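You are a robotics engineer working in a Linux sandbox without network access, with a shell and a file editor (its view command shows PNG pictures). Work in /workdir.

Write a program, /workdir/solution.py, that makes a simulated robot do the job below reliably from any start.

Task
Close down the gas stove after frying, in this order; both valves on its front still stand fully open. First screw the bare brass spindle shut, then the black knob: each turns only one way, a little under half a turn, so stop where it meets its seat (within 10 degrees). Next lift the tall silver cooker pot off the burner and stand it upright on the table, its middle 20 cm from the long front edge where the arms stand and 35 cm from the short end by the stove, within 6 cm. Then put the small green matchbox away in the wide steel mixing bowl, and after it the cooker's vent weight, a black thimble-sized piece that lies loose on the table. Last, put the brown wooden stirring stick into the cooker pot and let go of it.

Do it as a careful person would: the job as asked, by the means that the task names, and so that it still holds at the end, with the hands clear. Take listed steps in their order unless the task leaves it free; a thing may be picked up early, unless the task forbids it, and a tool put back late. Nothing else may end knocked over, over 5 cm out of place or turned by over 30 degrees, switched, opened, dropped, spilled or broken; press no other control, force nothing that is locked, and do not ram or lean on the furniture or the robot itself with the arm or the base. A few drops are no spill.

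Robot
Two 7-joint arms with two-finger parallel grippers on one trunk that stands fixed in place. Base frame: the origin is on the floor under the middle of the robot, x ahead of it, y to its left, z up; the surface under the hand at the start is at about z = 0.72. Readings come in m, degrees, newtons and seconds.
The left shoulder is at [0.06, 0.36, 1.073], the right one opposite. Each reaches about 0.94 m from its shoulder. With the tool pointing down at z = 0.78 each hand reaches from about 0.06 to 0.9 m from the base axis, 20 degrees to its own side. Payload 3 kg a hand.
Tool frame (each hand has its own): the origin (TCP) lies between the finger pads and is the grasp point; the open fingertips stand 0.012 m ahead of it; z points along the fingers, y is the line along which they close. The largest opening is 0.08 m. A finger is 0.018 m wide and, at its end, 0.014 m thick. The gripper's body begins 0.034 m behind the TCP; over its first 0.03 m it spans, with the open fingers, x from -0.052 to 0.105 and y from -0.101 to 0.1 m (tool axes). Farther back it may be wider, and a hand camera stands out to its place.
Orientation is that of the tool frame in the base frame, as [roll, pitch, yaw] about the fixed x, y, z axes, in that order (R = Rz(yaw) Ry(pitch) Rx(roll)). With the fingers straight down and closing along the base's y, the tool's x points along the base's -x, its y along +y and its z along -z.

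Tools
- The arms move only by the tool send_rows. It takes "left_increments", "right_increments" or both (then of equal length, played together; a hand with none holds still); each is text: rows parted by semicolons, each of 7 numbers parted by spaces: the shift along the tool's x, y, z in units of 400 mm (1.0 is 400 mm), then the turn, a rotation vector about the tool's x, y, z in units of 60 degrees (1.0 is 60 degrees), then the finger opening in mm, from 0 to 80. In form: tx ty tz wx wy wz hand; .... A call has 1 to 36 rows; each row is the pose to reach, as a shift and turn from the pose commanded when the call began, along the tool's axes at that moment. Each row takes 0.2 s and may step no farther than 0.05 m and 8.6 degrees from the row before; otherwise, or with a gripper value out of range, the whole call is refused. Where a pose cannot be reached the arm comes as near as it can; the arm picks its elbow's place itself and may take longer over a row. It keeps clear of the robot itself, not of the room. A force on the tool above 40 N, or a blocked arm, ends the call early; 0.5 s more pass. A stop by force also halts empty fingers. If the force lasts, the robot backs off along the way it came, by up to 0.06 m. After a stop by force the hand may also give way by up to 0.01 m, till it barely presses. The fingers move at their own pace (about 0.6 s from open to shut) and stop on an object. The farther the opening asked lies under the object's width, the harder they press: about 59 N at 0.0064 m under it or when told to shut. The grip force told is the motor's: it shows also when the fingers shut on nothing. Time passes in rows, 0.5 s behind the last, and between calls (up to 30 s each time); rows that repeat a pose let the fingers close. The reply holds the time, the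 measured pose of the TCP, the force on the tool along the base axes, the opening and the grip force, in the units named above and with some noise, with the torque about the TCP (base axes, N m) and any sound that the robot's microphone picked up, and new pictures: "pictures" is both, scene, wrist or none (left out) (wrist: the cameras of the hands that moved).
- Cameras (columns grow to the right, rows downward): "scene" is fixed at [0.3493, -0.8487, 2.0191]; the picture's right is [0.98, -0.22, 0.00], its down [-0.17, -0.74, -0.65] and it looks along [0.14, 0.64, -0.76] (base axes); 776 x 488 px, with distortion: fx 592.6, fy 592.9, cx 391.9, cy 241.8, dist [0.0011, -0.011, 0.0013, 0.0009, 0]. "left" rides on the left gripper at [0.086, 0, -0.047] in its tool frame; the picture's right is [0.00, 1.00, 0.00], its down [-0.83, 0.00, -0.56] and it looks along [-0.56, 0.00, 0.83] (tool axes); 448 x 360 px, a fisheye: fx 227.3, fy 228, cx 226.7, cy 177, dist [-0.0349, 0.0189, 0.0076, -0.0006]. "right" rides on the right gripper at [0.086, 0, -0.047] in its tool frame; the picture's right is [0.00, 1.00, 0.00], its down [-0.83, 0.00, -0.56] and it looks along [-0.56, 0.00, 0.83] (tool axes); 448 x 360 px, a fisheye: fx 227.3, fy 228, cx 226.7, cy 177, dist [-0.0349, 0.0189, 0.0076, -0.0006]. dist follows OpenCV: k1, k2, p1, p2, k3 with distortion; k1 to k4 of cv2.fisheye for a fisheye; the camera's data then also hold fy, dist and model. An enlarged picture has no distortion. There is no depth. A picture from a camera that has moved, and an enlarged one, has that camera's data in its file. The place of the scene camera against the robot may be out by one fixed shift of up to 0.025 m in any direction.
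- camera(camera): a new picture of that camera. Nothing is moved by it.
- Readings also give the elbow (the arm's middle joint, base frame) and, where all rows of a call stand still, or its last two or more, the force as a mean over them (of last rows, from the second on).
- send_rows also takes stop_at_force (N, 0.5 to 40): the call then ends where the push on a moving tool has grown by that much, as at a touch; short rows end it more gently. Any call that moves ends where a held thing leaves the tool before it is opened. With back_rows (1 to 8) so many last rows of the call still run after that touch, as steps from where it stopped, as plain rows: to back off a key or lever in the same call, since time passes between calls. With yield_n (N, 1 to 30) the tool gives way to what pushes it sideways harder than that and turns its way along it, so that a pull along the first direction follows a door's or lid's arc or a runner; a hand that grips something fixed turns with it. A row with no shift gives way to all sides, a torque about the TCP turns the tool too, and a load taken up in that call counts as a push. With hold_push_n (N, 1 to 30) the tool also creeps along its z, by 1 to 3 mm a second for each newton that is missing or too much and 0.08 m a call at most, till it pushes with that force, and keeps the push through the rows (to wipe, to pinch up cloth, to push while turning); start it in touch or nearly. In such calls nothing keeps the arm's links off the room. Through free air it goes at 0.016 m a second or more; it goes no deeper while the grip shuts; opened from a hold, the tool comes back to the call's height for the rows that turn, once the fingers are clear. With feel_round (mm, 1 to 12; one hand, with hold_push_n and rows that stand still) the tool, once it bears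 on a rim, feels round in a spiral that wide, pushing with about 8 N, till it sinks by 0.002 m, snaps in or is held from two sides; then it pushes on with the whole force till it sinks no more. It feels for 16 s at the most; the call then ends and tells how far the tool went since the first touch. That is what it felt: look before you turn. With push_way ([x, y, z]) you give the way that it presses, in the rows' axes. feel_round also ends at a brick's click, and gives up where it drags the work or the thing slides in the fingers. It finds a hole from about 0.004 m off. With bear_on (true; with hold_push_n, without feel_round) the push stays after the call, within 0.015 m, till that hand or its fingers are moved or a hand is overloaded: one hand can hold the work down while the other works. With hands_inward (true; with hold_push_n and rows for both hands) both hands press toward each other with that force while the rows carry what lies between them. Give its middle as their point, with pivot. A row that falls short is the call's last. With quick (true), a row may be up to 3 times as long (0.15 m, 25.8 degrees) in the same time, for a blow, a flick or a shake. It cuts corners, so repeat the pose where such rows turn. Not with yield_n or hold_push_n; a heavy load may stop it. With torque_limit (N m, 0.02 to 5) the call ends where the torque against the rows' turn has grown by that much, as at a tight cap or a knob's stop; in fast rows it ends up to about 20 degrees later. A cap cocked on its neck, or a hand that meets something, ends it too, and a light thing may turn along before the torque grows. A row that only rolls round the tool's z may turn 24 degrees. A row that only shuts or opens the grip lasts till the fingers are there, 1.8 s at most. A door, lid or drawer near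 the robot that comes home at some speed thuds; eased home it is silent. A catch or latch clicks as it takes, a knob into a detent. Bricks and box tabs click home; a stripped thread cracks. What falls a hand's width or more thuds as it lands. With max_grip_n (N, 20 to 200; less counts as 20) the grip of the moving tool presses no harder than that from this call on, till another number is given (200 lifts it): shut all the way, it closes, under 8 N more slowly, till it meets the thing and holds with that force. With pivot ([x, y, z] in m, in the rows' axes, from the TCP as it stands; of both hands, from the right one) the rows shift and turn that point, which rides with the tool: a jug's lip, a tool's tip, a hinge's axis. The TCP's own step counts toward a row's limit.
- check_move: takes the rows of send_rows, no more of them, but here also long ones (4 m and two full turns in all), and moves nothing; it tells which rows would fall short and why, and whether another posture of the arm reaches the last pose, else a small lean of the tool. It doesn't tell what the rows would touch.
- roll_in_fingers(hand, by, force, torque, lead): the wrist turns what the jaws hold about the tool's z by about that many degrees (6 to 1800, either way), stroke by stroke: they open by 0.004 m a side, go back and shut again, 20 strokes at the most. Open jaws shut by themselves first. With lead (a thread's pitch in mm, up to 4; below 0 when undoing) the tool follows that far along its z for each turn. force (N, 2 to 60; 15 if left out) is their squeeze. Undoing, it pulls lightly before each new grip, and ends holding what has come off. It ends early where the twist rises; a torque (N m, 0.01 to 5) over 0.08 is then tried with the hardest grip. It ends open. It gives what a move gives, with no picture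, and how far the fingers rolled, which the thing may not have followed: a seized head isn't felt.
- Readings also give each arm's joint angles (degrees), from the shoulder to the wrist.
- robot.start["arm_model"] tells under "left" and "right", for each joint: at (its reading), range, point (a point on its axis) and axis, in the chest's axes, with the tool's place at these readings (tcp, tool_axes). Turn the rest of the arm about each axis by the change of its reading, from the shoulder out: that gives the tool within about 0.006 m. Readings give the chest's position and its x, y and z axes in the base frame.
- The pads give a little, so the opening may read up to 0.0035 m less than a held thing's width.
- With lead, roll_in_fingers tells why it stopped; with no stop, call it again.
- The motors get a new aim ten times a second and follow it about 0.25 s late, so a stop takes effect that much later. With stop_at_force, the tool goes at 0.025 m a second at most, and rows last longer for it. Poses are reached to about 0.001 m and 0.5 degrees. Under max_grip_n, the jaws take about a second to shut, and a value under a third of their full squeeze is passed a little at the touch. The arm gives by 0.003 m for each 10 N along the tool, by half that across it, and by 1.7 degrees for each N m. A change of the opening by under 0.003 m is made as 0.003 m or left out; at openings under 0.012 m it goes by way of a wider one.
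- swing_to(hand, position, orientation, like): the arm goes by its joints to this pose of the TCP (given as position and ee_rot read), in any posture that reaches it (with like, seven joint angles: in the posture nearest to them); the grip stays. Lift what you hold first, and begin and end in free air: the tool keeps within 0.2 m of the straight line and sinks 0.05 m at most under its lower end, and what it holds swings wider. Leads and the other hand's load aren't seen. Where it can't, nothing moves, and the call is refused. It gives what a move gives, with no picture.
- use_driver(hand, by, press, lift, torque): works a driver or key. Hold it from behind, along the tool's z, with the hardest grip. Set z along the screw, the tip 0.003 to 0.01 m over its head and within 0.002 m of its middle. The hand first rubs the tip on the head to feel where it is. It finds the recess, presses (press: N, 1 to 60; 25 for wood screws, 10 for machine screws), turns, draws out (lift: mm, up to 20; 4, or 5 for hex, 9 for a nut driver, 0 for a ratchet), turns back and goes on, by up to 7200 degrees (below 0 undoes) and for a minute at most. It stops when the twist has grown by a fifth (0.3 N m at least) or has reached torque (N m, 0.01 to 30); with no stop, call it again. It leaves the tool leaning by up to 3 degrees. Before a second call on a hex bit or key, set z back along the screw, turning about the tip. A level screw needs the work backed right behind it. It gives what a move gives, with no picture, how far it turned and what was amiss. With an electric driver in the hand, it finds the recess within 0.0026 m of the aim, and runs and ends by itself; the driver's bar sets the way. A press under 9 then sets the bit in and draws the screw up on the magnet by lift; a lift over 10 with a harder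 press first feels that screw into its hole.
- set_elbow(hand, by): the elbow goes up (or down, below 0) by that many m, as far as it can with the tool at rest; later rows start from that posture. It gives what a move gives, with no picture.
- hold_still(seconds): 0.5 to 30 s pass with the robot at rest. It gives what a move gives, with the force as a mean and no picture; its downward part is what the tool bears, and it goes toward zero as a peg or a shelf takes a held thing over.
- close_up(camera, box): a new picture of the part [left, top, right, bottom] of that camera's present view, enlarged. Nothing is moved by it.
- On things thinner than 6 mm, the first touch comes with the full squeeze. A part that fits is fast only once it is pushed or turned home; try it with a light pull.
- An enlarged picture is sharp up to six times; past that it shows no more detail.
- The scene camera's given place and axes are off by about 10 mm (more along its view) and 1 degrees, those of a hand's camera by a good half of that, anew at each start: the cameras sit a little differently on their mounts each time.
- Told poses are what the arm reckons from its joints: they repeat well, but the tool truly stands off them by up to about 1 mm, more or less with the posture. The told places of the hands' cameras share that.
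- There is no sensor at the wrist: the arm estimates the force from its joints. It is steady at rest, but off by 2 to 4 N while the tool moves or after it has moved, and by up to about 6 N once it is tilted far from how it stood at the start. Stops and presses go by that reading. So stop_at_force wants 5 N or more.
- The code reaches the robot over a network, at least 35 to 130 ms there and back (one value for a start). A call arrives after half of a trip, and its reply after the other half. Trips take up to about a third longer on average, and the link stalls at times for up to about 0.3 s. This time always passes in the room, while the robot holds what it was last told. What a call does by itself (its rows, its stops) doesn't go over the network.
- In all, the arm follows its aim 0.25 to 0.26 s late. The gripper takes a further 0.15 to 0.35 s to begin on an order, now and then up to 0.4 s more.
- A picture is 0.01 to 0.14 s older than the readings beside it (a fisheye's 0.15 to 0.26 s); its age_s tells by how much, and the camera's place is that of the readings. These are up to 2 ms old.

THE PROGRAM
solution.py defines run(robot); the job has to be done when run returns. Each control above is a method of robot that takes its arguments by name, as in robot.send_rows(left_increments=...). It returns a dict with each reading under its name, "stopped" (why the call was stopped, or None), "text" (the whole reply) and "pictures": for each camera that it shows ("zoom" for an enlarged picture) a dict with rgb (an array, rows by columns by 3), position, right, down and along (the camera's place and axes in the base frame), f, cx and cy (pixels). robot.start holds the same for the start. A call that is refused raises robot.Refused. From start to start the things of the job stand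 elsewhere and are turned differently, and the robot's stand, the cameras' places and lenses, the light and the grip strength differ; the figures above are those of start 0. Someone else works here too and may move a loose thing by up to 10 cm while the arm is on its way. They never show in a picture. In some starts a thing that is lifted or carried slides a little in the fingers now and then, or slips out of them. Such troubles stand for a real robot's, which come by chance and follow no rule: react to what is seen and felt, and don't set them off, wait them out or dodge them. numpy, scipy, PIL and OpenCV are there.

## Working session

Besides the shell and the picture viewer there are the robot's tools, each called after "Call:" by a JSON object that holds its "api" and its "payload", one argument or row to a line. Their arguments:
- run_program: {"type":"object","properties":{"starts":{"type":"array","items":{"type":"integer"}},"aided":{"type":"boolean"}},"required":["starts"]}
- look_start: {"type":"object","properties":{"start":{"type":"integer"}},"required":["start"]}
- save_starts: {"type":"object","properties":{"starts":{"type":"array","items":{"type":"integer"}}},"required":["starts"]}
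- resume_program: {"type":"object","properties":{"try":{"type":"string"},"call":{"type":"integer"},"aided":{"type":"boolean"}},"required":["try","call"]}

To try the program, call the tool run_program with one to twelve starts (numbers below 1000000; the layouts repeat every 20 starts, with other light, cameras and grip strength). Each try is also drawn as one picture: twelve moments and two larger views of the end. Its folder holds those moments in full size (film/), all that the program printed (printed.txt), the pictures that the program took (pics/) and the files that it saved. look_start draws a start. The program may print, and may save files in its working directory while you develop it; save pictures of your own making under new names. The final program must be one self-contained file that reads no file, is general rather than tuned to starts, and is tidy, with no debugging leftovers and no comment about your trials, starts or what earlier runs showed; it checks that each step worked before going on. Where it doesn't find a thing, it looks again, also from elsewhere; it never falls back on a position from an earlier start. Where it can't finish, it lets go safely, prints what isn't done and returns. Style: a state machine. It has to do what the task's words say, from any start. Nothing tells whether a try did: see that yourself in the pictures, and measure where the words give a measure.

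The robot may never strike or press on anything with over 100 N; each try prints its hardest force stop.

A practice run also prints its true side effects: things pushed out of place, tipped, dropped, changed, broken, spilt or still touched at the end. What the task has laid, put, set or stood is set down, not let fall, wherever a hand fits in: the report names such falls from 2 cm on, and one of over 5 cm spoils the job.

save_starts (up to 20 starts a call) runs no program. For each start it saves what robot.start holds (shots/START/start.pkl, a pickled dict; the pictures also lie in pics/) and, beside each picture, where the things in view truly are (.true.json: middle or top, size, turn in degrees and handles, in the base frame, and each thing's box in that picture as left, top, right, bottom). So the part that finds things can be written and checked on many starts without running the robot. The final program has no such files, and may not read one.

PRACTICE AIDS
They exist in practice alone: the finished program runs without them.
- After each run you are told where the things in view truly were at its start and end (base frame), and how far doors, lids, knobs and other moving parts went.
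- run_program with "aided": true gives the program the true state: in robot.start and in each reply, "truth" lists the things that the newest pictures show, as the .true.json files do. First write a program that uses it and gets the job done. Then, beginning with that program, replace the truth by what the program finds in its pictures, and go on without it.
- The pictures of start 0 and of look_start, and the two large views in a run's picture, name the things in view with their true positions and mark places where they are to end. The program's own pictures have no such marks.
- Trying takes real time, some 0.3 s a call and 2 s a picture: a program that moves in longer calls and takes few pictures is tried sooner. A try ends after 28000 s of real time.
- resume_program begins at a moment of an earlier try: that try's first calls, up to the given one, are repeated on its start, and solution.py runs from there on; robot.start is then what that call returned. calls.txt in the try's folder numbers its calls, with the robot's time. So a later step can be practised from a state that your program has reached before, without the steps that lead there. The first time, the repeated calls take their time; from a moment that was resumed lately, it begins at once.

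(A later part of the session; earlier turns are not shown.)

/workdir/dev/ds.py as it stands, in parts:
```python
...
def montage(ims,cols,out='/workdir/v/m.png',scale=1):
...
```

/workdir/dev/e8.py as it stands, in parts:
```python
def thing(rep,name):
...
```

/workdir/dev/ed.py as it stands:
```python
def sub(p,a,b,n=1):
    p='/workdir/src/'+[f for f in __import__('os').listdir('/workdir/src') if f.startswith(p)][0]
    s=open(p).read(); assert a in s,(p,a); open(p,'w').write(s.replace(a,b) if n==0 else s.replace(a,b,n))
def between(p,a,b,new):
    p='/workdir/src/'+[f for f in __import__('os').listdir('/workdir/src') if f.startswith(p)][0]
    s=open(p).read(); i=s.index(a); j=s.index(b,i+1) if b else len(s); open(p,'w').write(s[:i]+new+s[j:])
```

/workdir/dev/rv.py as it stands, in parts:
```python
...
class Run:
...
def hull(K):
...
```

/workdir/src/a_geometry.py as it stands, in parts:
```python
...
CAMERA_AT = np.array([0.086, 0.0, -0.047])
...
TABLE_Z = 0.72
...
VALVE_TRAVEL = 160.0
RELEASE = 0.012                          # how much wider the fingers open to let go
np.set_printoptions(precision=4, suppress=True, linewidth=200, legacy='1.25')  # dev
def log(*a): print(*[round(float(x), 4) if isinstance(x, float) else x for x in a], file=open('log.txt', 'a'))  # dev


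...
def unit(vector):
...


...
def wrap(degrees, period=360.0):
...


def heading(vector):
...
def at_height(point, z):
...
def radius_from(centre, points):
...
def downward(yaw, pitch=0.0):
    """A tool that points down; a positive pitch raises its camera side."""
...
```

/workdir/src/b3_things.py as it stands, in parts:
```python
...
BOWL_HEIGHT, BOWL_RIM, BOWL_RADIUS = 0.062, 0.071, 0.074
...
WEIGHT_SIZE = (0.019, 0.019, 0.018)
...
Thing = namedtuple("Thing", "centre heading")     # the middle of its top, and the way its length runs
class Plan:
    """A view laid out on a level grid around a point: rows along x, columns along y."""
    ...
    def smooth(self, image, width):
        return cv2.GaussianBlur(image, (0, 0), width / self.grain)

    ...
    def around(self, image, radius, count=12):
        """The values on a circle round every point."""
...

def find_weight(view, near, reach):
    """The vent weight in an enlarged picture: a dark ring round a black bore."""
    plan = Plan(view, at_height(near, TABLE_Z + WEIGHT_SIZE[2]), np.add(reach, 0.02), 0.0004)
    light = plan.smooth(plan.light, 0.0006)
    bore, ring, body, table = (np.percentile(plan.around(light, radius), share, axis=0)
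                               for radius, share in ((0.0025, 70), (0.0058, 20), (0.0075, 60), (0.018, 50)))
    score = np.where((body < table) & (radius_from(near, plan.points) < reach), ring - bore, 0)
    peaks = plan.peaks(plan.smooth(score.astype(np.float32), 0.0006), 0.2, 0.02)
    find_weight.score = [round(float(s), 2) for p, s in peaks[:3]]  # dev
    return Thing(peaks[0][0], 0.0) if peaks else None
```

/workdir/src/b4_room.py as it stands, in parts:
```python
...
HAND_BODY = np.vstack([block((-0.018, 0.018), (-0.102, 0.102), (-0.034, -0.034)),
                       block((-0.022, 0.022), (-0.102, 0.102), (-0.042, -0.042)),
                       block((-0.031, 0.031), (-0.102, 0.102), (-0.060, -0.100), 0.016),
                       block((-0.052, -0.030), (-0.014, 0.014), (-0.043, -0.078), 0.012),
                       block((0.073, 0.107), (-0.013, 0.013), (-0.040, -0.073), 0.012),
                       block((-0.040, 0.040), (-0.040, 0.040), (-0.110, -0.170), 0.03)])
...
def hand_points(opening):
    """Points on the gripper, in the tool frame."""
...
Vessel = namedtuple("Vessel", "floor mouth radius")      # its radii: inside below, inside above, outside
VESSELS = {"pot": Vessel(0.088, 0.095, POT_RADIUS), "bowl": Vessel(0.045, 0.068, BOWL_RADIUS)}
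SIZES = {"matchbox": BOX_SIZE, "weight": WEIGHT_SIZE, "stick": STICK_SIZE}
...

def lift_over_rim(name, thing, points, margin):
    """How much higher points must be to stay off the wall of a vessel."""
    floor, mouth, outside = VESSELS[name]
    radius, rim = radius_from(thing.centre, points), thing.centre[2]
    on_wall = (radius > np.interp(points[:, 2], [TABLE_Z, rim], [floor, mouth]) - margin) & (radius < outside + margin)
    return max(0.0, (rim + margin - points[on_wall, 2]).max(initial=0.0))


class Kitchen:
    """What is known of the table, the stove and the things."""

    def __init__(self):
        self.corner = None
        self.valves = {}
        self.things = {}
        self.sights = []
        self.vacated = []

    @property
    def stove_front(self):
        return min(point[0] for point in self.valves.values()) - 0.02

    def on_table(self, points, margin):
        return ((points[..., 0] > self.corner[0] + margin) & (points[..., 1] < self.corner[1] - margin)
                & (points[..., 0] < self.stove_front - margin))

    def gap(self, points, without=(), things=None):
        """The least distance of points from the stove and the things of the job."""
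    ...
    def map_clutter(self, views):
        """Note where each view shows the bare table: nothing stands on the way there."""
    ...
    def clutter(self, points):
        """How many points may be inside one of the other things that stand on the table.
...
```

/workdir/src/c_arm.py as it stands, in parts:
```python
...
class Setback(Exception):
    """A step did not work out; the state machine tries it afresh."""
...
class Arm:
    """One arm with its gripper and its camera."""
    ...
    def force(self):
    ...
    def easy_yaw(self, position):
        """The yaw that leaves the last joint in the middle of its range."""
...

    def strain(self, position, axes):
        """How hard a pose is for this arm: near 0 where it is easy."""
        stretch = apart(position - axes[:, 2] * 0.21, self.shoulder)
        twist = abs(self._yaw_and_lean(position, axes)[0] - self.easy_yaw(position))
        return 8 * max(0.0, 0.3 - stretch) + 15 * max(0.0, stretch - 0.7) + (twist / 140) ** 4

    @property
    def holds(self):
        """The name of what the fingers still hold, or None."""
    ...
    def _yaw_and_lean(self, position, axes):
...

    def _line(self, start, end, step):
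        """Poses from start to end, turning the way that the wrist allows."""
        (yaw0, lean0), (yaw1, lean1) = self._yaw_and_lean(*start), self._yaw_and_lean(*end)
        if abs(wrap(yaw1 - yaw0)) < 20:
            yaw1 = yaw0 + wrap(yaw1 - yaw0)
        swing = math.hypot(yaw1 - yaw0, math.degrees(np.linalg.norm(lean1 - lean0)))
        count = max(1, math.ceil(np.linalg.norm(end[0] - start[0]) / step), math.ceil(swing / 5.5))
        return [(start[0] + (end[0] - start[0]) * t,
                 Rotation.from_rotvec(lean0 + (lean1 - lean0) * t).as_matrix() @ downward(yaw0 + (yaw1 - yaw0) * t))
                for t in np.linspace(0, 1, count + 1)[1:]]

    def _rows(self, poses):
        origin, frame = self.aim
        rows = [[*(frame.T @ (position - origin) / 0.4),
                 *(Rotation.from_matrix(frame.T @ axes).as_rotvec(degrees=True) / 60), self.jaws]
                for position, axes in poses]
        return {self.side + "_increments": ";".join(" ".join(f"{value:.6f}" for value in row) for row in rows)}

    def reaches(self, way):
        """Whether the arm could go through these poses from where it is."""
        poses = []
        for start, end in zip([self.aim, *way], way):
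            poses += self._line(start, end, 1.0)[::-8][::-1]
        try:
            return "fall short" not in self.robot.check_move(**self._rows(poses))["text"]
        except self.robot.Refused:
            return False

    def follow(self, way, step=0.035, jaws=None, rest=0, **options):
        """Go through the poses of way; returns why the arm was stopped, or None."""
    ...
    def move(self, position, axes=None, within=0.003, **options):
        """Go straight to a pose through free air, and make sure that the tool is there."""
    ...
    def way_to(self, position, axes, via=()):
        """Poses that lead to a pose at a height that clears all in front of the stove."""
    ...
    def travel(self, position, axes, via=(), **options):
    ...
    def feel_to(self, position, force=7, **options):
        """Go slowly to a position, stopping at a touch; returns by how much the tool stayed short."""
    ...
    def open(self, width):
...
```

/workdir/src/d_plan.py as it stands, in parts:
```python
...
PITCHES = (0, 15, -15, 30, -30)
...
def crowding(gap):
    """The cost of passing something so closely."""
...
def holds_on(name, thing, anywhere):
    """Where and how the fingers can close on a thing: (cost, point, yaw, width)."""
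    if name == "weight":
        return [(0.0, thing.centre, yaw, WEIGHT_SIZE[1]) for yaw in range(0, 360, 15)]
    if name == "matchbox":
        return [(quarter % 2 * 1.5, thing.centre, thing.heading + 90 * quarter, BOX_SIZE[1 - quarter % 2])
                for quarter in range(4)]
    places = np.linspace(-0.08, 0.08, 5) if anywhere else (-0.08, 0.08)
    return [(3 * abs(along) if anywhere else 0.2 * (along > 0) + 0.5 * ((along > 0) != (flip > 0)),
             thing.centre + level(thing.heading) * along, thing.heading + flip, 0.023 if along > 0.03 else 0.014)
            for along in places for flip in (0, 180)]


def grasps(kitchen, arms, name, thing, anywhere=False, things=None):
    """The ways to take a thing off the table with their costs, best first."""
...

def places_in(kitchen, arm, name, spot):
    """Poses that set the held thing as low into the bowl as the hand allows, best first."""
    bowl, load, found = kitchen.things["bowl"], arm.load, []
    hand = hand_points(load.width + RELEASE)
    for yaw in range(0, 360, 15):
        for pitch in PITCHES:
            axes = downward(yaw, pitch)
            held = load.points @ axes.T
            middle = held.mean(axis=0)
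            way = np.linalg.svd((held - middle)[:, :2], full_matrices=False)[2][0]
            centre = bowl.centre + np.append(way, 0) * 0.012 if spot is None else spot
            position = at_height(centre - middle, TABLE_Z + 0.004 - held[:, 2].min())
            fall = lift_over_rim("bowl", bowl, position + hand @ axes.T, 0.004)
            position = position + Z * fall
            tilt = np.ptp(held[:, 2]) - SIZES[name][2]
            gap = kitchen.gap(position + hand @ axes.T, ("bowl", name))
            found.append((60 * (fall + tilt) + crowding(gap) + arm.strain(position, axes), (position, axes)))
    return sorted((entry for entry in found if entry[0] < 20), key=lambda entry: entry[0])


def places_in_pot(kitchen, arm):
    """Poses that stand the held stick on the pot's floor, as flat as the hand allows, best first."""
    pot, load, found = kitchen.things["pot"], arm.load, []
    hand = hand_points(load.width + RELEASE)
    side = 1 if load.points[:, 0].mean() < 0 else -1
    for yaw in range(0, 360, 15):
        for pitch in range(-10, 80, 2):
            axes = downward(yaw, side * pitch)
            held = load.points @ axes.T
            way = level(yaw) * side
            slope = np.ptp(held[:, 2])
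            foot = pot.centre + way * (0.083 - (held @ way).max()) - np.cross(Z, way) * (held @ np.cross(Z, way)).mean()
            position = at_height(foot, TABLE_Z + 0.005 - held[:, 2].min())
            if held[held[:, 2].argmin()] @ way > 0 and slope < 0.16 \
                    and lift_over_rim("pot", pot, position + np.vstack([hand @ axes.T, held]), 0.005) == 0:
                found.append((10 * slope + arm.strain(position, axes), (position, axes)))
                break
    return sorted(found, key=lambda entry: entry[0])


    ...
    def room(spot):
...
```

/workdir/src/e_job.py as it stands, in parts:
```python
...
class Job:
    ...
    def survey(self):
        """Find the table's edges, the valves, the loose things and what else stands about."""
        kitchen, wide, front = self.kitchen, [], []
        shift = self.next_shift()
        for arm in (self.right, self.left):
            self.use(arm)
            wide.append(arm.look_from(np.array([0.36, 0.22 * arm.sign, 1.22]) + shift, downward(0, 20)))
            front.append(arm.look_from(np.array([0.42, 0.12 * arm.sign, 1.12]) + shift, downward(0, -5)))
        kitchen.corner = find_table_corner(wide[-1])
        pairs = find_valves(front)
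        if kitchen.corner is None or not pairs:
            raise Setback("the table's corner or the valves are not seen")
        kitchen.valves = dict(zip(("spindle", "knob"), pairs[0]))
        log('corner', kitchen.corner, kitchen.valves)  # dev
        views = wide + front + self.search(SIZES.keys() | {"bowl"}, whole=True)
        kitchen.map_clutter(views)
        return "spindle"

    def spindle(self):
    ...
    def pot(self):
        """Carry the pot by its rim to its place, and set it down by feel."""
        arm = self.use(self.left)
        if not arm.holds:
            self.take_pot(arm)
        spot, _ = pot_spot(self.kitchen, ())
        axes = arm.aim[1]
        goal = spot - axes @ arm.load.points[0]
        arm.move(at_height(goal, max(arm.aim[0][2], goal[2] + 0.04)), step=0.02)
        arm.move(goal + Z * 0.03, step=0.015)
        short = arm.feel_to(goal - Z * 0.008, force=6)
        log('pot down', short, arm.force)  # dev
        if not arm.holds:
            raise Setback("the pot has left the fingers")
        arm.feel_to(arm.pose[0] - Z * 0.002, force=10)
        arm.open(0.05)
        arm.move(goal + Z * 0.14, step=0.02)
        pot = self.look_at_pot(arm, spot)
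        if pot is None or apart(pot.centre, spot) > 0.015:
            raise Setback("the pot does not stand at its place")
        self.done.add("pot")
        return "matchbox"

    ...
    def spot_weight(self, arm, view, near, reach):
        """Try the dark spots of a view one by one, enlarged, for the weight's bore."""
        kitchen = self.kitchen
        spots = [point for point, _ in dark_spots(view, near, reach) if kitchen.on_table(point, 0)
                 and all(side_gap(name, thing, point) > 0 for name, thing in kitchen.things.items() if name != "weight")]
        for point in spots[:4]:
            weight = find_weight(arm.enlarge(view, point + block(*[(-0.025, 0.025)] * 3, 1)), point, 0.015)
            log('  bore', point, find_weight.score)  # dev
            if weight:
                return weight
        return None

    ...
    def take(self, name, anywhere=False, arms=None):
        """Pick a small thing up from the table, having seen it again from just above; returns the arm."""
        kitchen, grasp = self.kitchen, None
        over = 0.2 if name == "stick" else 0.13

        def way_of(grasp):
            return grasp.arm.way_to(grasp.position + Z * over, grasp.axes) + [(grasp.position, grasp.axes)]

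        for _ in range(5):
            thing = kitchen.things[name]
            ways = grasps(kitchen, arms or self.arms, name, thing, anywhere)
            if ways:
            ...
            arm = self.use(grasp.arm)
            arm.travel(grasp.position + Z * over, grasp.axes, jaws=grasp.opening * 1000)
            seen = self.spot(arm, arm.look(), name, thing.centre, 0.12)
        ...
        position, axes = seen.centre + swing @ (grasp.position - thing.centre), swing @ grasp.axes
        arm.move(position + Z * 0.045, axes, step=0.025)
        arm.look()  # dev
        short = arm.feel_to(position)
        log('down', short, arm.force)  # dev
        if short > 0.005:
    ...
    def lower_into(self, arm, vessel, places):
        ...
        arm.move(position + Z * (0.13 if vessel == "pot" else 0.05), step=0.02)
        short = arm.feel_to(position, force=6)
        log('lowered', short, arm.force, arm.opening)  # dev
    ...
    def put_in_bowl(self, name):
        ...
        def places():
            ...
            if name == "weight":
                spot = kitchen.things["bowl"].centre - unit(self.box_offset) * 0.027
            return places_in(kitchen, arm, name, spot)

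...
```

View /workdir/v/m.png

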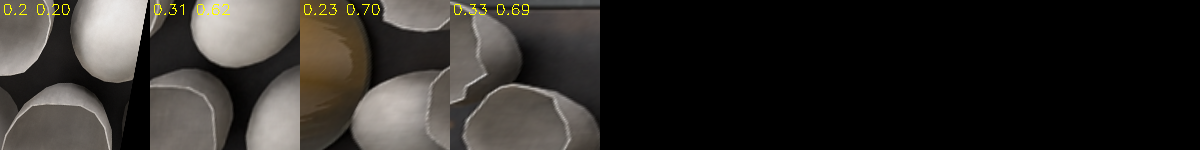

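```bash
cd /workdir; python3 - <<'E'
exec(open('dev/ed.py').read())
between('b3','def find_weight',None,'''def find_weight(view, near, reach):
    """The vent weight in an enlarged picture.

    Standing, it is a dark ring round a black bore; on its side, a dark spot with bare table all round.
    """
    plan = Plan(view, at_height(near, TABLE_Z + WEIGHT_SIZE[2]), np.add(reach, 0.025), 0.0004)
    light, close = plan.smooth(plan.light, 0.0006), radius_from(near, plan.points) < reach
    bore, ring, body, table = (np.percentile(plan.around(light, radius), share, axis=0)
                               for radius, share in ((0.0025, 70), (0.0058, 20), (0.0075, 60), (0.018, 50)))
    peaks = plan.peaks(plan.smooth(np.where((body < table) & close, ring - bore, 0), 0.0006), 0.45, 0.02)
    find_weight.score = [round(float(s), 2) for p, s in peaks[:3]]  # dev
    if not peaks:
        plan = Plan(view, at_height(near, TABLE_Z + WEIGHT_SIZE[2] / 2), np.add(reach, 0.025), 0.0004)
        low, high = np.percentile(plan.around(plan.smooth(plan.light, 0.001), 0.021), (10, 90), axis=0)
        peaks = plan.peaks(np.where((high - low < 0.35) & close, low - plan.smooth(plan.light, 0.005), 0), 0.2, 0.02)
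        find_weight.score = ['blob'] + [round(float(s), 2) for p, s in peaks[:3]]  # dev
    return Thing(at_height(peaks[0][0], TABLE_Z + WEIGHT_SIZE[2]), 0.0) if peaks else None


''')
sub('b3','return cv2.GaussianBlur(image, (0, 0)','return cv2.GaussianBlur(np.float32(image), (0, 0)')
between('b4','def lift_over_rim','class Kitchen','''def lift_over_wall(name, thing, points, margin):
    """How much higher points must be to stay off the wall of a vessel."""
    floor, mouth, outside = VESSELS[name]
    radius, rim = radius_from(thing.centre, points), thing.centre[2]
    wall = np.interp(radius + margin, [floor, mouth], [TABLE_Z, rim + margin])
    return (wall - points[:, 2])[radius < outside + margin].max(initial=0.0)


''')
sub('b4','Vessel(0.045, 0.068, BOWL_RADIUS)','Vessel(0.047, 0.070, BOWL_RADIUS)')
sub('a_','RELEASE = 0.012 ','RELEASE = 0.009 ')
between('c_','    def strain','    @property\n    def holds','''    def strain(self, position, axes):
        """How hard a pose is for this arm: near 0 where it is easy."""
        flange = position - axes[:, 2] * 0.207 - self.shoulder
        stretch = np.linalg.norm(flange - 0.088 * unit(flange - axes[:, 2] * (flange @ axes[:, 2])))
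        twist = abs(self._yaw_and_lean(position, axes)[0] - self.easy_yaw(position))
        return 15 * max(0.0, 0.3 - stretch) + 15 * max(0.0, stretch - 0.63) + (twist / 140) ** 4

''')
between('c_','    def _line','    def _rows','''    def _line(self, start, end, step):
        """Poses from start to end that turn the way the wrist allows and keep away from the shoulder."""
        (yaw0, lean0), (yaw1, lean1) = self._yaw_and_lean(*start), self._yaw_and_lean(*end)
        if abs(wrap(yaw1 - yaw0)) < 20:
            yaw1 = yaw0 + wrap(yaw1 - yaw0)
        parts = np.linspace(0, 1, 201)
        points = np.linspace(start[0], end[0], len(parts))
        radii = radius_from(self.shoulder, points)
        least = np.interp(parts, [0, 1], np.minimum(radii[[0, -1]], 0.38))
        points[:, :2] += (points - self.shoulder)[:, :2] * np.maximum(least / radii - 1, 0)[:, None]
        swing = math.hypot(yaw1 - yaw0, math.degrees(np.linalg.norm(lean1 - lean0)))
        effort = np.cumsum([0, *np.maximum(np.linalg.norm(np.diff(points, axis=0), axis=1) / step, swing / 5.5 / 200 + 1e-9)])
        stops = np.interp(np.linspace(0, effort[-1], math.ceil(effort[-1]) + 1)[1:], effort, parts)
        return [(np.array([np.interp(part, parts, column) for column in points.T]),
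                 Rotation.from_rotvec(lean0 + (lean1 - lean0) * part).as_matrix() @ downward(yaw0 + (yaw1 - yaw0) * part))
                for part in stops]

''')
sub('c_',"self._line(start, end, 1.0)[::-8][::-1]","self._line(start, end, 0.03)[::-5][::-1]")
sub('c_','''            return "fall short" not in self.robot.check_move(**self._rows(poses))["text"]
''','''            text = self.robot.check_move(**self._rows(poses))["text"]
            if 'fall short' in text: log('    cm', self.side, way[-1][0], len(poses), text[:230].replace(chr(10), ' '))  # dev
            return "fall short" not in text
''')
between('d_','def places_in(','def places_in_pot','''def places_in_bowl(kitchen, arm, spot):
    """Poses that bring the held thing as low into the bowl as the hand allows, best first.

    spot is where its middle is to lie; with None it lies toward one side, which leaves room.
    """
    bowl, load, found = kitchen.things["bowl"], arm.load, []
    hand = hand_points(load.width + RELEASE)
    for yaw in range(0, 360, 15):
        for pitch in PITCHES:
            axes = downward(yaw, pitch)
            held = load.points @ axes.T
            middle = held.mean(axis=0)
            length = unit(np.append(np.linalg.svd((held - middle)[:, :2], full_matrices=False)[2][0], 0))
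            for centre in [bowl.centre + length * side for side in (-0.011, 0.011)] if spot is None else [spot]:
                position = at_height(centre - middle, TABLE_Z + 0.004 - held[:, 2].min())
                position = position + Z * lift_over_wall("bowl", bowl, position + hand @ axes.T, 0.004)
                fall = position[2] + middle[2] - SIZES[load.name][2] / 2 - TABLE_Z - 0.004
                tilt = np.ptp(held[:, 2]) - SIZES[load.name][2]
                gap = kitchen.gap(position + hand @ axes.T, ("bowl", load.name))
                if fall < 0.035 and gap > 0.004:
                    cost = 100 * fall + 40 * tilt + crowding(gap) + arm.strain(position, axes)
                    found.append((cost, (position, axes)))
    return sorted(found, key=lambda entry: entry[0])


''')
sub('d_','way * (0.083 - ','way * (0.08 - ')
sub('d_','lift_over_rim("pot"','lift_over_wall("pot"')
sub('e_','return places_in(kitchen, arm, name, spot)','return places_in_bowl(kitchen, arm, spot)')
sub('e_','unit(self.box_offset) * 0.027','unit(self.box_offset) * 0.027')
between('e_','        arm.move(goal + Z * 0.03, step=0.015)','        arm.open(0.05)','''        arm.move(goal + Z * 0.03, step=0.015)
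        arm.feel_to(goal + Z * 0.006, force=12)
        while arm.force[2] < -3.5 and arm.holds:
            if arm.aim[0][2] < goal[2] - 0.02:
                raise Setback("the pot does not come down on the table")
            arm.follow([(arm.aim[0] - Z * 0.0012, axes)], rest=1)
            log('pot down', arm.aim[0][2] - goal[2], arm.force)  # dev
        if not arm.holds:
            raise Setback("the pot has left the fingers")
''')
sub('e_','''        over = 0.2 if name == "stick" else 0.13

        def way_of(grasp):
            return grasp.arm.way_to(grasp.position + Z * over, grasp.axes) + [(grasp.position, grasp.axes)]
''','''
        def lookout(grasp):
            """The pose from which the camera has the whole thing in view."""
            if name != "stick":
                return grasp.position + Z * 0.14, grasp.axes
            eye = grasp.axes @ unit([-0.35, 0, 1])
            return thing.centre - eye * 0.27 / -eye[2] - grasp.axes @ CAMERA_AT, grasp.axes

        def way_of(grasp):
            return grasp.arm.way_to(*lookout(grasp)) + [(grasp.position + Z * lift, grasp.axes) for lift in (0.14, 0)]
''')
sub('e_','arm.travel(grasp.position + Z * over, grasp.axes, jaws=grasp.opening * 1000)','arm.travel(*lookout(grasp), jaws=grasp.opening * 1000)')
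sub('e_','''        arm.move(position + Z * 0.045, axes, step=0.025)
''','''        arm.move(position + Z * 0.14, axes)
        if arm.feel_to(position + Z * 0.045, force=12) > 0.005:
            raise Setback(f"something is in the way above the {name}")
''')
sub('e_','short = arm.feel_to(position)\n','short = arm.feel_to(position, force=9)\n')
sub('e_','short = arm.feel_to(position, force=6)','short = arm.feel_to(position, force=9)')
sub('e_','arm.feel_to(position, force=6)','arm.feel_to(position, force=9)')
sub('e_','for point in spots[:4]:','for point in spots[:6]:')
sub('e_','''        kitchen.map_clutter(views)
''','''        kitchen.map_clutter(views)
        __import__('pickle').dump({**kitchen.__dict__, 'things': {k: tuple(v) for k, v in kitchen.things.items()}, 'vacated': 0, 'sights': [(e, p.points[:1, :1], p.grain, b) for e, p, b in kitchen.sights]}, open('kitchen.pkl', 'wb'))  # dev
''')
sub('d_','0.023 if along > 0.03 else 0.014','0.02 + along * 0.05')
E
cat >> dev/rv.py <<'E'
def kitchen(run):
    from types import SimpleNamespace as NS
    d=pickle.load(open(glob.glob(f'/workdir/runs/{run}')[0]+'/kitchen.pkl','rb')); K=Kitchen(); K.__dict__.update(d)
    K.things={k:Thing(*v) for k,v in d['things'].items()}; K.vacated=list(K.things.items()); K.sights=[(e,NS(points=p,grain=g),b) for e,p,g,b in d['sights']]; return K
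def fake_arms():
    from types import SimpleNamespace as NS
    st=pickle.load(open('/workdir/shots/0/start.pkl','rb')); return [Arm(NS(start=st),s) for s in('left','right')]
def yp(axes): return round(heading(-axes[:,0])),round(math.degrees(math.asin(axes[2,0])))
E
python3 - <<'E'
exec(open('/workdir/dev/rv.py').read())
R=Run('018*'); K=Kitchen(); K.corner=np.array([.1732,.4232,.72]); K.valves={'s':np.array([.676,.282,.792])}
K.things={'matchbox':Thing(np.array([.572,.228,.735]),138),'bowl':Thing(np.array([.272,-.136,.782]),0)}
K.map_clutter([R[n] for n in (14,17,21,23,25,32,35,39,41,44)])
K.things['pot']=Thing(np.array([.373,.073,.855]),0)
A=fake_arms()
for c,g in grasps(K,A[:1],'matchbox',K.things['matchbox'])[:8]:
    h=g.position+hand_points(g.opening)@g.axes.T
    print(round(c,2),yp(g.axes),g.width,K.clutter(h),K.clutter(h[len(HAND_BODY):]),round(K.gap(h,('matchbox',)),3),round(g.arm.strain(g.position,g.axes),2))
montage([hull(K)],1,scale=3)
E
```

```text
3.67 (-42, -15) 0.036 132 35 0.005 0.0
4.52 (-132, 30) 0.05 55 31 0.009 0.07
4.81 (138, 30) 0.036 124 37 0.017 1.82
5.64 (138, 15) 0.036 153 35 0.005 1.82
```

View /workdir/v/m.png

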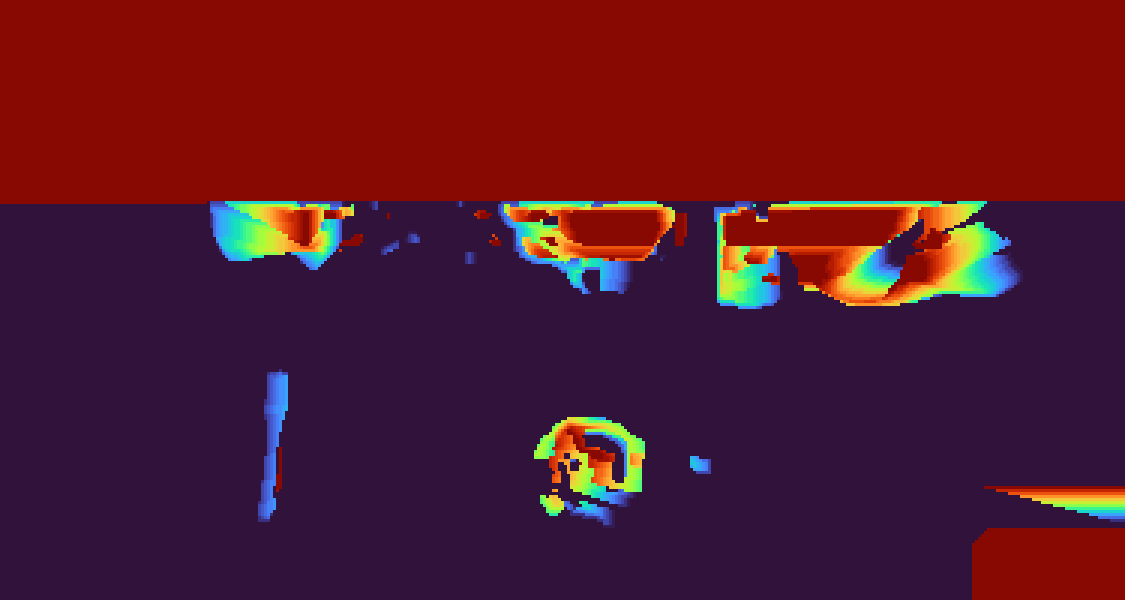

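```bash
cd /workdir; ls; wc -l src/*; cat build.sh; cat dev/ed.py; cat dev/lg.sh; cat dev/rv.py
```

```text
__pycache__
build.sh
dev
mont.py
pics
runs
shots
solution.py
src
start0
summ.py
v
  140 src/a_geometry.py
   72 src/b1_calib.py
   64 src/b2_valves.py
  164 src/b3_things.py
  111 src/b4_room.py
  190 src/c_arm.py
  148 src/d_plan.py
  495 src/e_job.py
 1384 total
#!/bin/sh
# build.sh [final]: concatenates src/ into solution.py; "final" drops the lines marked "# dev"
cd /workdir
if [ "$1" = final ]; then cat src/*.py | grep -v '# dev$' > solution.py; else cat src/*.py > solution.py; fi
python3 -m py_compile solution.py
def sub(p,a,b,n=1):
    p='/workdir/src/'+[f for f in __import__('os').listdir('/workdir/src') if f.startswith(p)][0]
    s=open(p).read(); assert a in s,(p,a); open(p,'w').write(s.replace(a,b) if n==0 else s.replace(a,b,n))
def between(p,a,b,new):
    p='/workdir/src/'+[f for f in __import__('os').listdir('/workdir/src') if f.startswith(p)][0]
    s=open(p).read(); i=s.index(a); j=s.index(b,i+1) if b else len(s); open(p,'w').write(s[:i]+new+s[j:])
#!/bin/sh
# lg.sh run [from-pattern] [lines]
sed -n "/${2:-STATE make_room}/,\$p" /workdir/runs/$1/log.txt | sed 's/stopped in row \([0-9]*\) ([a-z]* hand): the force on the tool changed by as much as was asked[^[]*/touch row \1 /; s/Thing(centre=array//; s/array//; s/(the readings are[^[]*//' | head -${3:-70} | cut -c1-190
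exec(''.join(open(f).read() for f in sorted(__import__('glob').glob('/workdir/src/[a-d]*.py'))))
import glob,json,os,pickle,sys
exec('def montage'+open('/workdir/dev/ds.py').read().split('def montage')[1].split('def mounts')[0])
def raw(f):
    j=json.load(open(f[:-4]+'.json')); j['rgb']=cv2.imread(f)[:,:,::-1].copy(); return j
class Run:
    def __init__(s,d):
        s.d=d if '/' in d else glob.glob(f'/workdir/runs/{d}')[0]; s.f={}; s.hand={}; h=None
        for f in sorted(glob.glob(s.d+'/pics/*.png'),key=lambda f:int(os.path.basename(f).split('_')[0])):
            n,c=os.path.basename(f)[:-4].split('_'); n=int(n)
            if n==0: continue
            h=c if c!='zoom' else h; s.f[n]=f; s.hand[n]=h
        s.mount={}
        for h in('left','right'):
            z=[n for n in s.f if s.hand[n]==h and 'zoom' in s.f[n]][:2]
            s.mount[h]=fit_mount({k:View(raw(s.f[n])) for k,n in zip((-1,1),z)})
    def __getitem__(s,n): return View(raw(s.f[n]),s.mount[s.hand[n]])
    def wide(s): return [n for n in s.f if 'zoom' not in s.f[n]]
def hull(K):
    eye,plan,bare=K.sights[0]; H=np.zeros(bare.shape)
    for z in np.arange(0.722,0.86,0.004):
        P=plan.points.reshape(-1,3).copy(); P[:,2]=z; occ=np.ones(len(P),bool)
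        for eye,pl,b in K.sights:
            behind = eye + (P - eye) * ((eye[2] - TABLE_Z) / (eye[2] - P[:, 2:]))
            r,c=np.clip(np.round((behind - pl.points[0, 0])[:, :2] / pl.grain).astype(int),0,np.subtract(b.shape,1)).T; occ&=~b[r,c]
        H[occ.reshape(H.shape)]=z-0.72
    return cv2.applyColorMap((H/0.14*255).astype(np.uint8),cv2.COLORMAP_TURBO)[::-1,::-1,::-1]
def kitchen(run):
    from types import SimpleNamespace as NS
    d=pickle.load(open(glob.glob(f'/workdir/runs/{run}')[0]+'/kitchen.pkl','rb')); K=Kitchen(); K.__dict__.update(d)
    K.things={k:Thing(*v) for k,v in d['things'].items()}; K.vacated=list(K.things.items()); K.sights=[(e,NS(points=p,grain=g),b) for e,p,g,b in d['sights']]; return K
def fake_arms():
    from types import SimpleNamespace as NS
    st=pickle.load(open('/workdir/shots/0/start.pkl','rb')); return [Arm(NS(start=st),s) for s in('left','right')]
def yp(axes): return round(heading(-axes[:,0])),round(math.degrees(math.asin(axes[2,0])))
```

```bash
cd /workdir; cat src/a_geometry.py src/b1_calib.py src/b2_valves.py
```

```text
"""Close down a gas stove: shut both valves, take the pot off and tidy up.

Everything is found in the pictures of the two hand cameras. The job runs as a
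state machine (see Job), and each state checks its result before it hands on.
Lengths are in metres and angles in degrees, in the robot's base frame.
"""
import math
from collections import Counter, namedtuple

import cv2
import numpy as np
from scipy.ndimage import gaussian_filter1d, map_coordinates, maximum_filter
from scipy.optimize import least_squares
from scipy.spatial.transform import Rotation

X, Y, Z = np.eye(3)
DOWN = np.diag([-1.0, 1.0, -1.0])       # fingers down, camera on the robot's side
CAMERA_AT = np.array([0.086, 0.0, -0.047])
CAMERA_AXES = np.array([[0.0, -0.8264, -0.5631], [1.0, 0.0, 0.0], [0.0, -0.5631, 0.8264]])
TIP_AHEAD, PALM_BEHIND, WIDEST = 0.012, 0.034, 0.08

TABLE_Z = 0.72
CLUTTER_TOP, STOVE_TOP = TABLE_Z + 0.14, TABLE_Z + 0.18
POT_FROM_FRONT, POT_FROM_END = 0.20, 0.35
VALVE_TRAVEL = 160.0
RELEASE = 0.009                          # how much wider the fingers open to let go
np.set_printoptions(precision=4, suppress=True, linewidth=200, legacy='1.25')  # dev
def log(*a): print(*[round(float(x), 4) if isinstance(x, float) else x for x in a], file=open('log.txt', 'a'))  # dev


# ---------------------------------------------------------------- geometry

def unit(vector):
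    return np.asarray(vector, float) / np.linalg.norm(vector)


def turn(axis, degrees):
    return Rotation.from_rotvec(unit(axis) * math.radians(degrees)).as_matrix()


def wrap(degrees, period=360.0):
    return (degrees + period / 2) % period - period / 2


def heading(vector):
    return math.degrees(math.atan2(vector[1], vector[0]))


def level(degrees):
    """The horizontal unit vector with this heading."""
    return turn(Z, degrees) @ X


def at_height(point, z):
    return np.array([point[0], point[1], z])


def apart(first, second):
    """Distance seen from above."""
    return math.hypot(first[0] - second[0], first[1] - second[1])


def radius_from(centre, points):
    return np.hypot(points[..., 0] - centre[0], points[..., 1] - centre[1])


def downward(yaw, pitch=0.0):
    """A tool that points down; a positive pitch raises its camera side."""
    return turn(Z, yaw) @ turn(Y, pitch) @ DOWN


def angle_between(first, second):
    return math.degrees(Rotation.from_matrix(first.T @ second).magnitude())


class View:
    """A picture with its camera model, corrected by the mount's error."""

    def __init__(self, picture, mount=np.zeros(6)):
        self.rgb = np.asarray(picture["rgb"])
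        self.gray = cv2.cvtColor(self.rgb, cv2.COLOR_RGB2GRAY).astype(np.float32)
        self.focal = np.array([picture["f"], picture.get("fy", picture["f"])], float)
        self.centre = np.array([picture["cx"], picture["cy"]], float)
        self.lens = np.array(picture["dist"]) if picture.get("model") == "fisheye" else None
        axes = np.stack([picture["right"], picture["down"], picture["along"]], 1)
        self.place(np.array(picture["position"], float), axes, mount)

    def place(self, position, axes, mount):
        axes = Rotation.from_matrix(axes).as_matrix()
        self.position = position + axes @ mount[:3]
        self.axes = axes @ Rotation.from_rotvec(mount[3:]).as_matrix()

    def _lens_gain(self, angle):
        return np.polyval([*self.lens[::-1], 1.0], angle * angle)

    def project(self, points):
        local = (np.asarray(points) - self.position) @ self.axes
        across, depth = local[..., :2], local[..., 2]
        if self.lens is None:
            gain = 1.0 / np.maximum(depth, 1e-6)
        else:
            radius = np.maximum(np.linalg.norm(across, axis=-1), 1e-9)
            angle = np.arctan2(radius, depth)
            gain = angle * self._lens_gain(angle) / radius
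        return across * gain[..., None] * self.focal + self.centre

    def ray(self, pixel):
        across = (np.asarray(pixel, float) - self.centre) / self.focal
        if self.lens is None:
            return self.axes @ unit([*across, 1.0])
        bent = angle = max(np.linalg.norm(across), 1e-9)
        for _ in range(8):
            angle = bent / self._lens_gain(angle)
        return self.axes @ np.array([*(across * math.sin(angle) / bent), math.cos(angle)])

    def shows(self, points):
        """Which points lie inside the picture, and not where the fingers may hide them."""
        pixels = self.project(points)
        local = (np.asarray(points) - self.position) @ self.axes
        size = np.array(self.gray.shape[::-1])
        inside = np.all((pixels > 1) & (pixels < size - 2), axis=-1)
        ahead = local[..., 2] > 0.5 * np.linalg.norm(local, axis=-1)
        return inside & ahead & (local[..., 1] < 0.3 * local[..., 2])

    def sample(self, points):
        """The colours at a grid of points."""
        pixels = np.clip(self.project(points), -1e4, 1e4).astype(np.float32)
        return cv2.remap(self.rgb, pixels[..., 0], pixels[..., 1], cv2.INTER_LINEAR)

    def brightness(self, pixels):
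        return map_coordinates(self.gray, [pixels[..., 1], pixels[..., 0]], order=1, mode="nearest")


def triangulate(origins, directions):
    """The point nearest to several rays, and by how much the worst ray misses it."""
    across = [np.eye(3) - np.outer(way, way) for way in map(unit, directions)]
    point = np.linalg.solve(sum(across), sum(m @ o for m, o in zip(across, origins)))
    return point, max(np.linalg.norm(m @ (point - o)) for m, o in zip(across, origins))


# ---------------------------------------------------------------- edges

def edge_pixels(view, points, aside, reach, signed=True):
    """Where the picture has its strongest edge near each point of a model.

    The search runs up to reach pixels along the way from points to aside; a
    signed search wants it to get brighter that way. Returns the pixels, the
    ways searched and the strengths.
    """
    pixels = view.project(points)
    ways = view.project(aside) - pixels
    along = np.gradient(pixels, axis=0)
    along /= np.linalg.norm(along, axis=1, keepdims=True)
    ways -= along * np.sum(ways * along, axis=1, keepdims=True)
    ways /= np.linalg.norm(ways, axis=1, keepdims=True)
    steps = np.arange(-reach, reach + 0.1, 0.25)
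    lines = pixels[:, None] + ways[:, None] * steps[:, None]
    profile = sum(view.brightness(lines + along[:, None] * shift) for shift in (-1.5, 0, 1.5)) / 3
    slope = gaussian_filter1d(profile, 4.0, axis=1, order=1, mode="nearest") * 4
    slope = slope if signed else np.abs(slope)
    return pixels + ways * steps[slope.argmax(axis=1), None], ways, slope.max(axis=1)


# The two borders between a finger's black pad and its white shank, in the tool
# frame, with y counted from the pad's face.
PAD_BORDERS = np.array([[[0.0081, 0.0107, -0.0050], [0.0079, 0.0107, 0.0080]],
                        [[0.0070, 0.0076, -0.0058], [-0.0070, 0.0080, -0.0055]]])
TOWARD_WHITE = np.array([[0.0, 0.0015, 0.0], [0.0, 0.0012, -0.0010]])
MOUNT_SPREAD = np.array([0.005] * 3 + [0.008] * 3)


def pad_borders(finger):
    """Points along the borders of one wide open finger, and with each the step onto the white."""
    for (start, end), step in zip(PAD_BORDERS, TOWARD_WHITE):
        mirror = np.array([1, finger, 1])
        yield (np.linspace(start, end, 16) + Y * WIDEST / 2) * mirror, step * mirror


def fit_mount(views):
    """How a hand camera really sits, or None.

    views holds an enlarged picture of each wide open finger, by its side.
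    """
    borders = [(view, points, step) for finger, view in views.items() for points, step in pad_borders(finger)]

    def mounted(mount):
        for view in views.values():
            view.place(CAMERA_AT, CAMERA_AXES, mount)

    def misses(mount, found):
        mounted(mount)
        return np.concatenate([np.sum((view.project(points) - pixels) * ways, axis=1)
                               for (view, points, _), (pixels, ways, _) in zip(borders, found)])

    mounted(np.zeros(6))
    span = np.arange(-0.018, 0.0181, 0.001)
    shifts = np.stack(np.meshgrid(span, span, span), -1).reshape(-1, 3)
    contrast = np.zeros(len(shifts))
    for view, points, step in borders:
        seen = points[::5] - shifts[:, None] @ CAMERA_AXES.T
        white, black = (view.brightness(view.project(seen + side * step)) + 10 for side in (1, -1))
        contrast += np.clip(np.log(white / black), -0.5, 0.8).mean(axis=1)
    near = cv2.blur(contrast.reshape((len(span),) * 3), (3, 3)).ravel()
    mount = np.concatenate([shifts[(contrast + near).argmax()], np.zeros(3)])
    for reach in (24, 8, 4):
        mounted(mount)
        found = [edge_pixels(view, points, points + step, reach) for view, points, step in borders]
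        mount = least_squares(lambda m: np.concatenate([misses(m, found), 0.5 * m / MOUNT_SPREAD]),
                              mount, loss="soft_l1", f_scale=0.5, x_scale=0.001).x
    return mount if np.mean(np.abs(misses(mount, found)) < 1.5) > 0.8 else None


# ---------------------------------------------------------------- the valves

PANEL_OUT = turn(Y, 32) @ -X             # the stove's front leans back; the valves stand square to it
PANEL_UP = np.cross(Y, PANEL_OUT)
VALVE_HEIGHT = 0.068                     # of their feet over the table
SPINDLE_LENGTH, SPINDLE_RADIUS, SLOT_WIDTH = 0.022, 0.0035, 0.0018
FIN_TOP, FIN_REACH, FIN_HALF_WIDTH = 0.028, 0.018, 0.005
POINTER_RADIUS, POINTER_LENGTH, POINTER_WIDTH = 0.011, 0.011, 0.0023

Mark = namedtuple("Mark", "point angle")


def dial(angle):
    """A direction on the panel: 0 is up, and a valve shuts toward smaller angles."""
    return turn(PANEL_OUT, angle) @ PANEL_UP


def facing_panel(side, up, roll):
    """A tool that points at the panel, camera below, leaning aside and up and rolled."""
    across = turn(PANEL_OUT, roll) @ Y
    lean = Rotation.from_rotvec(side * PANEL_UP + up * Y, degrees=True).as_matrix()
    return lean @ np.stack([np.cross(across, -PANEL_OUT), across, -PANEL_OUT], 1)


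def find_mark(view, near, reach, tint, inside, size):
    """The place and the angle (to a half turn) of a pattern that lies parallel to the panel.

    tint maps colours to what stands out in the pattern; inside(along, across)
    gives the depth of a point in the pattern, and size is half its extent.
    """
    grain = 0.00015
    span, own = (np.arange(-round(half / grain), round(half / grain) + 1) * grain for half in (reach + size, size))
    patch = tint(view.sample(near + span[:, None, None] * PANEL_UP + span[:, None] * Y).astype(np.float32))
    up, aside = np.meshgrid(own, own, indexing="ij")

    def match(angle):
        cos, sin = math.cos(math.radians(angle)), math.sin(math.radians(angle))
        depth = inside(up * cos + aside * sin, aside * cos - up * sin)
        pattern = np.clip(depth / (2 * grain) + 0.5, 0, 1).astype(np.float32)
        scores = cv2.matchTemplate(patch, pattern, cv2.TM_CCOEFF_NORMED, mask=(depth > -0.002).astype(np.uint8))
        scores = np.where(np.abs(scores) <= 1, scores, 0)
        return scores.max(), angle, np.unravel_index(scores.argmax(), scores.shape)

    _, angle, _ = max(match(angle) for angle in range(0, 180, 10))
    score, angle, (row, column) = max(match(angle + change) for change in range(-6, 7))
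    if score < 0.7:
        return None
    return Mark(near + (span[row] + own[-1]) * PANEL_UP + (span[column] + own[-1]) * Y, angle)


def find_slot(view, near, reach):
    """The slotted end of the brass spindle."""
    return find_mark(view, near, reach, lambda rgb: rgb[..., 1] - rgb[..., 2],
                     lambda along, across: np.minimum(SPINDLE_RADIUS - np.hypot(along, across),
                                                      np.abs(across) - SLOT_WIDTH / 2), 0.0056)


def find_pointer(view, near, reach):
    """The white line on the knob's fin."""
    return find_mark(view, near, reach, lambda rgb: rgb.mean(axis=-1),
                     lambda along, across: np.minimum(POINTER_LENGTH / 2 - np.abs(along),
                                                      POINTER_WIDTH / 2 - np.abs(across)), 0.008)
```

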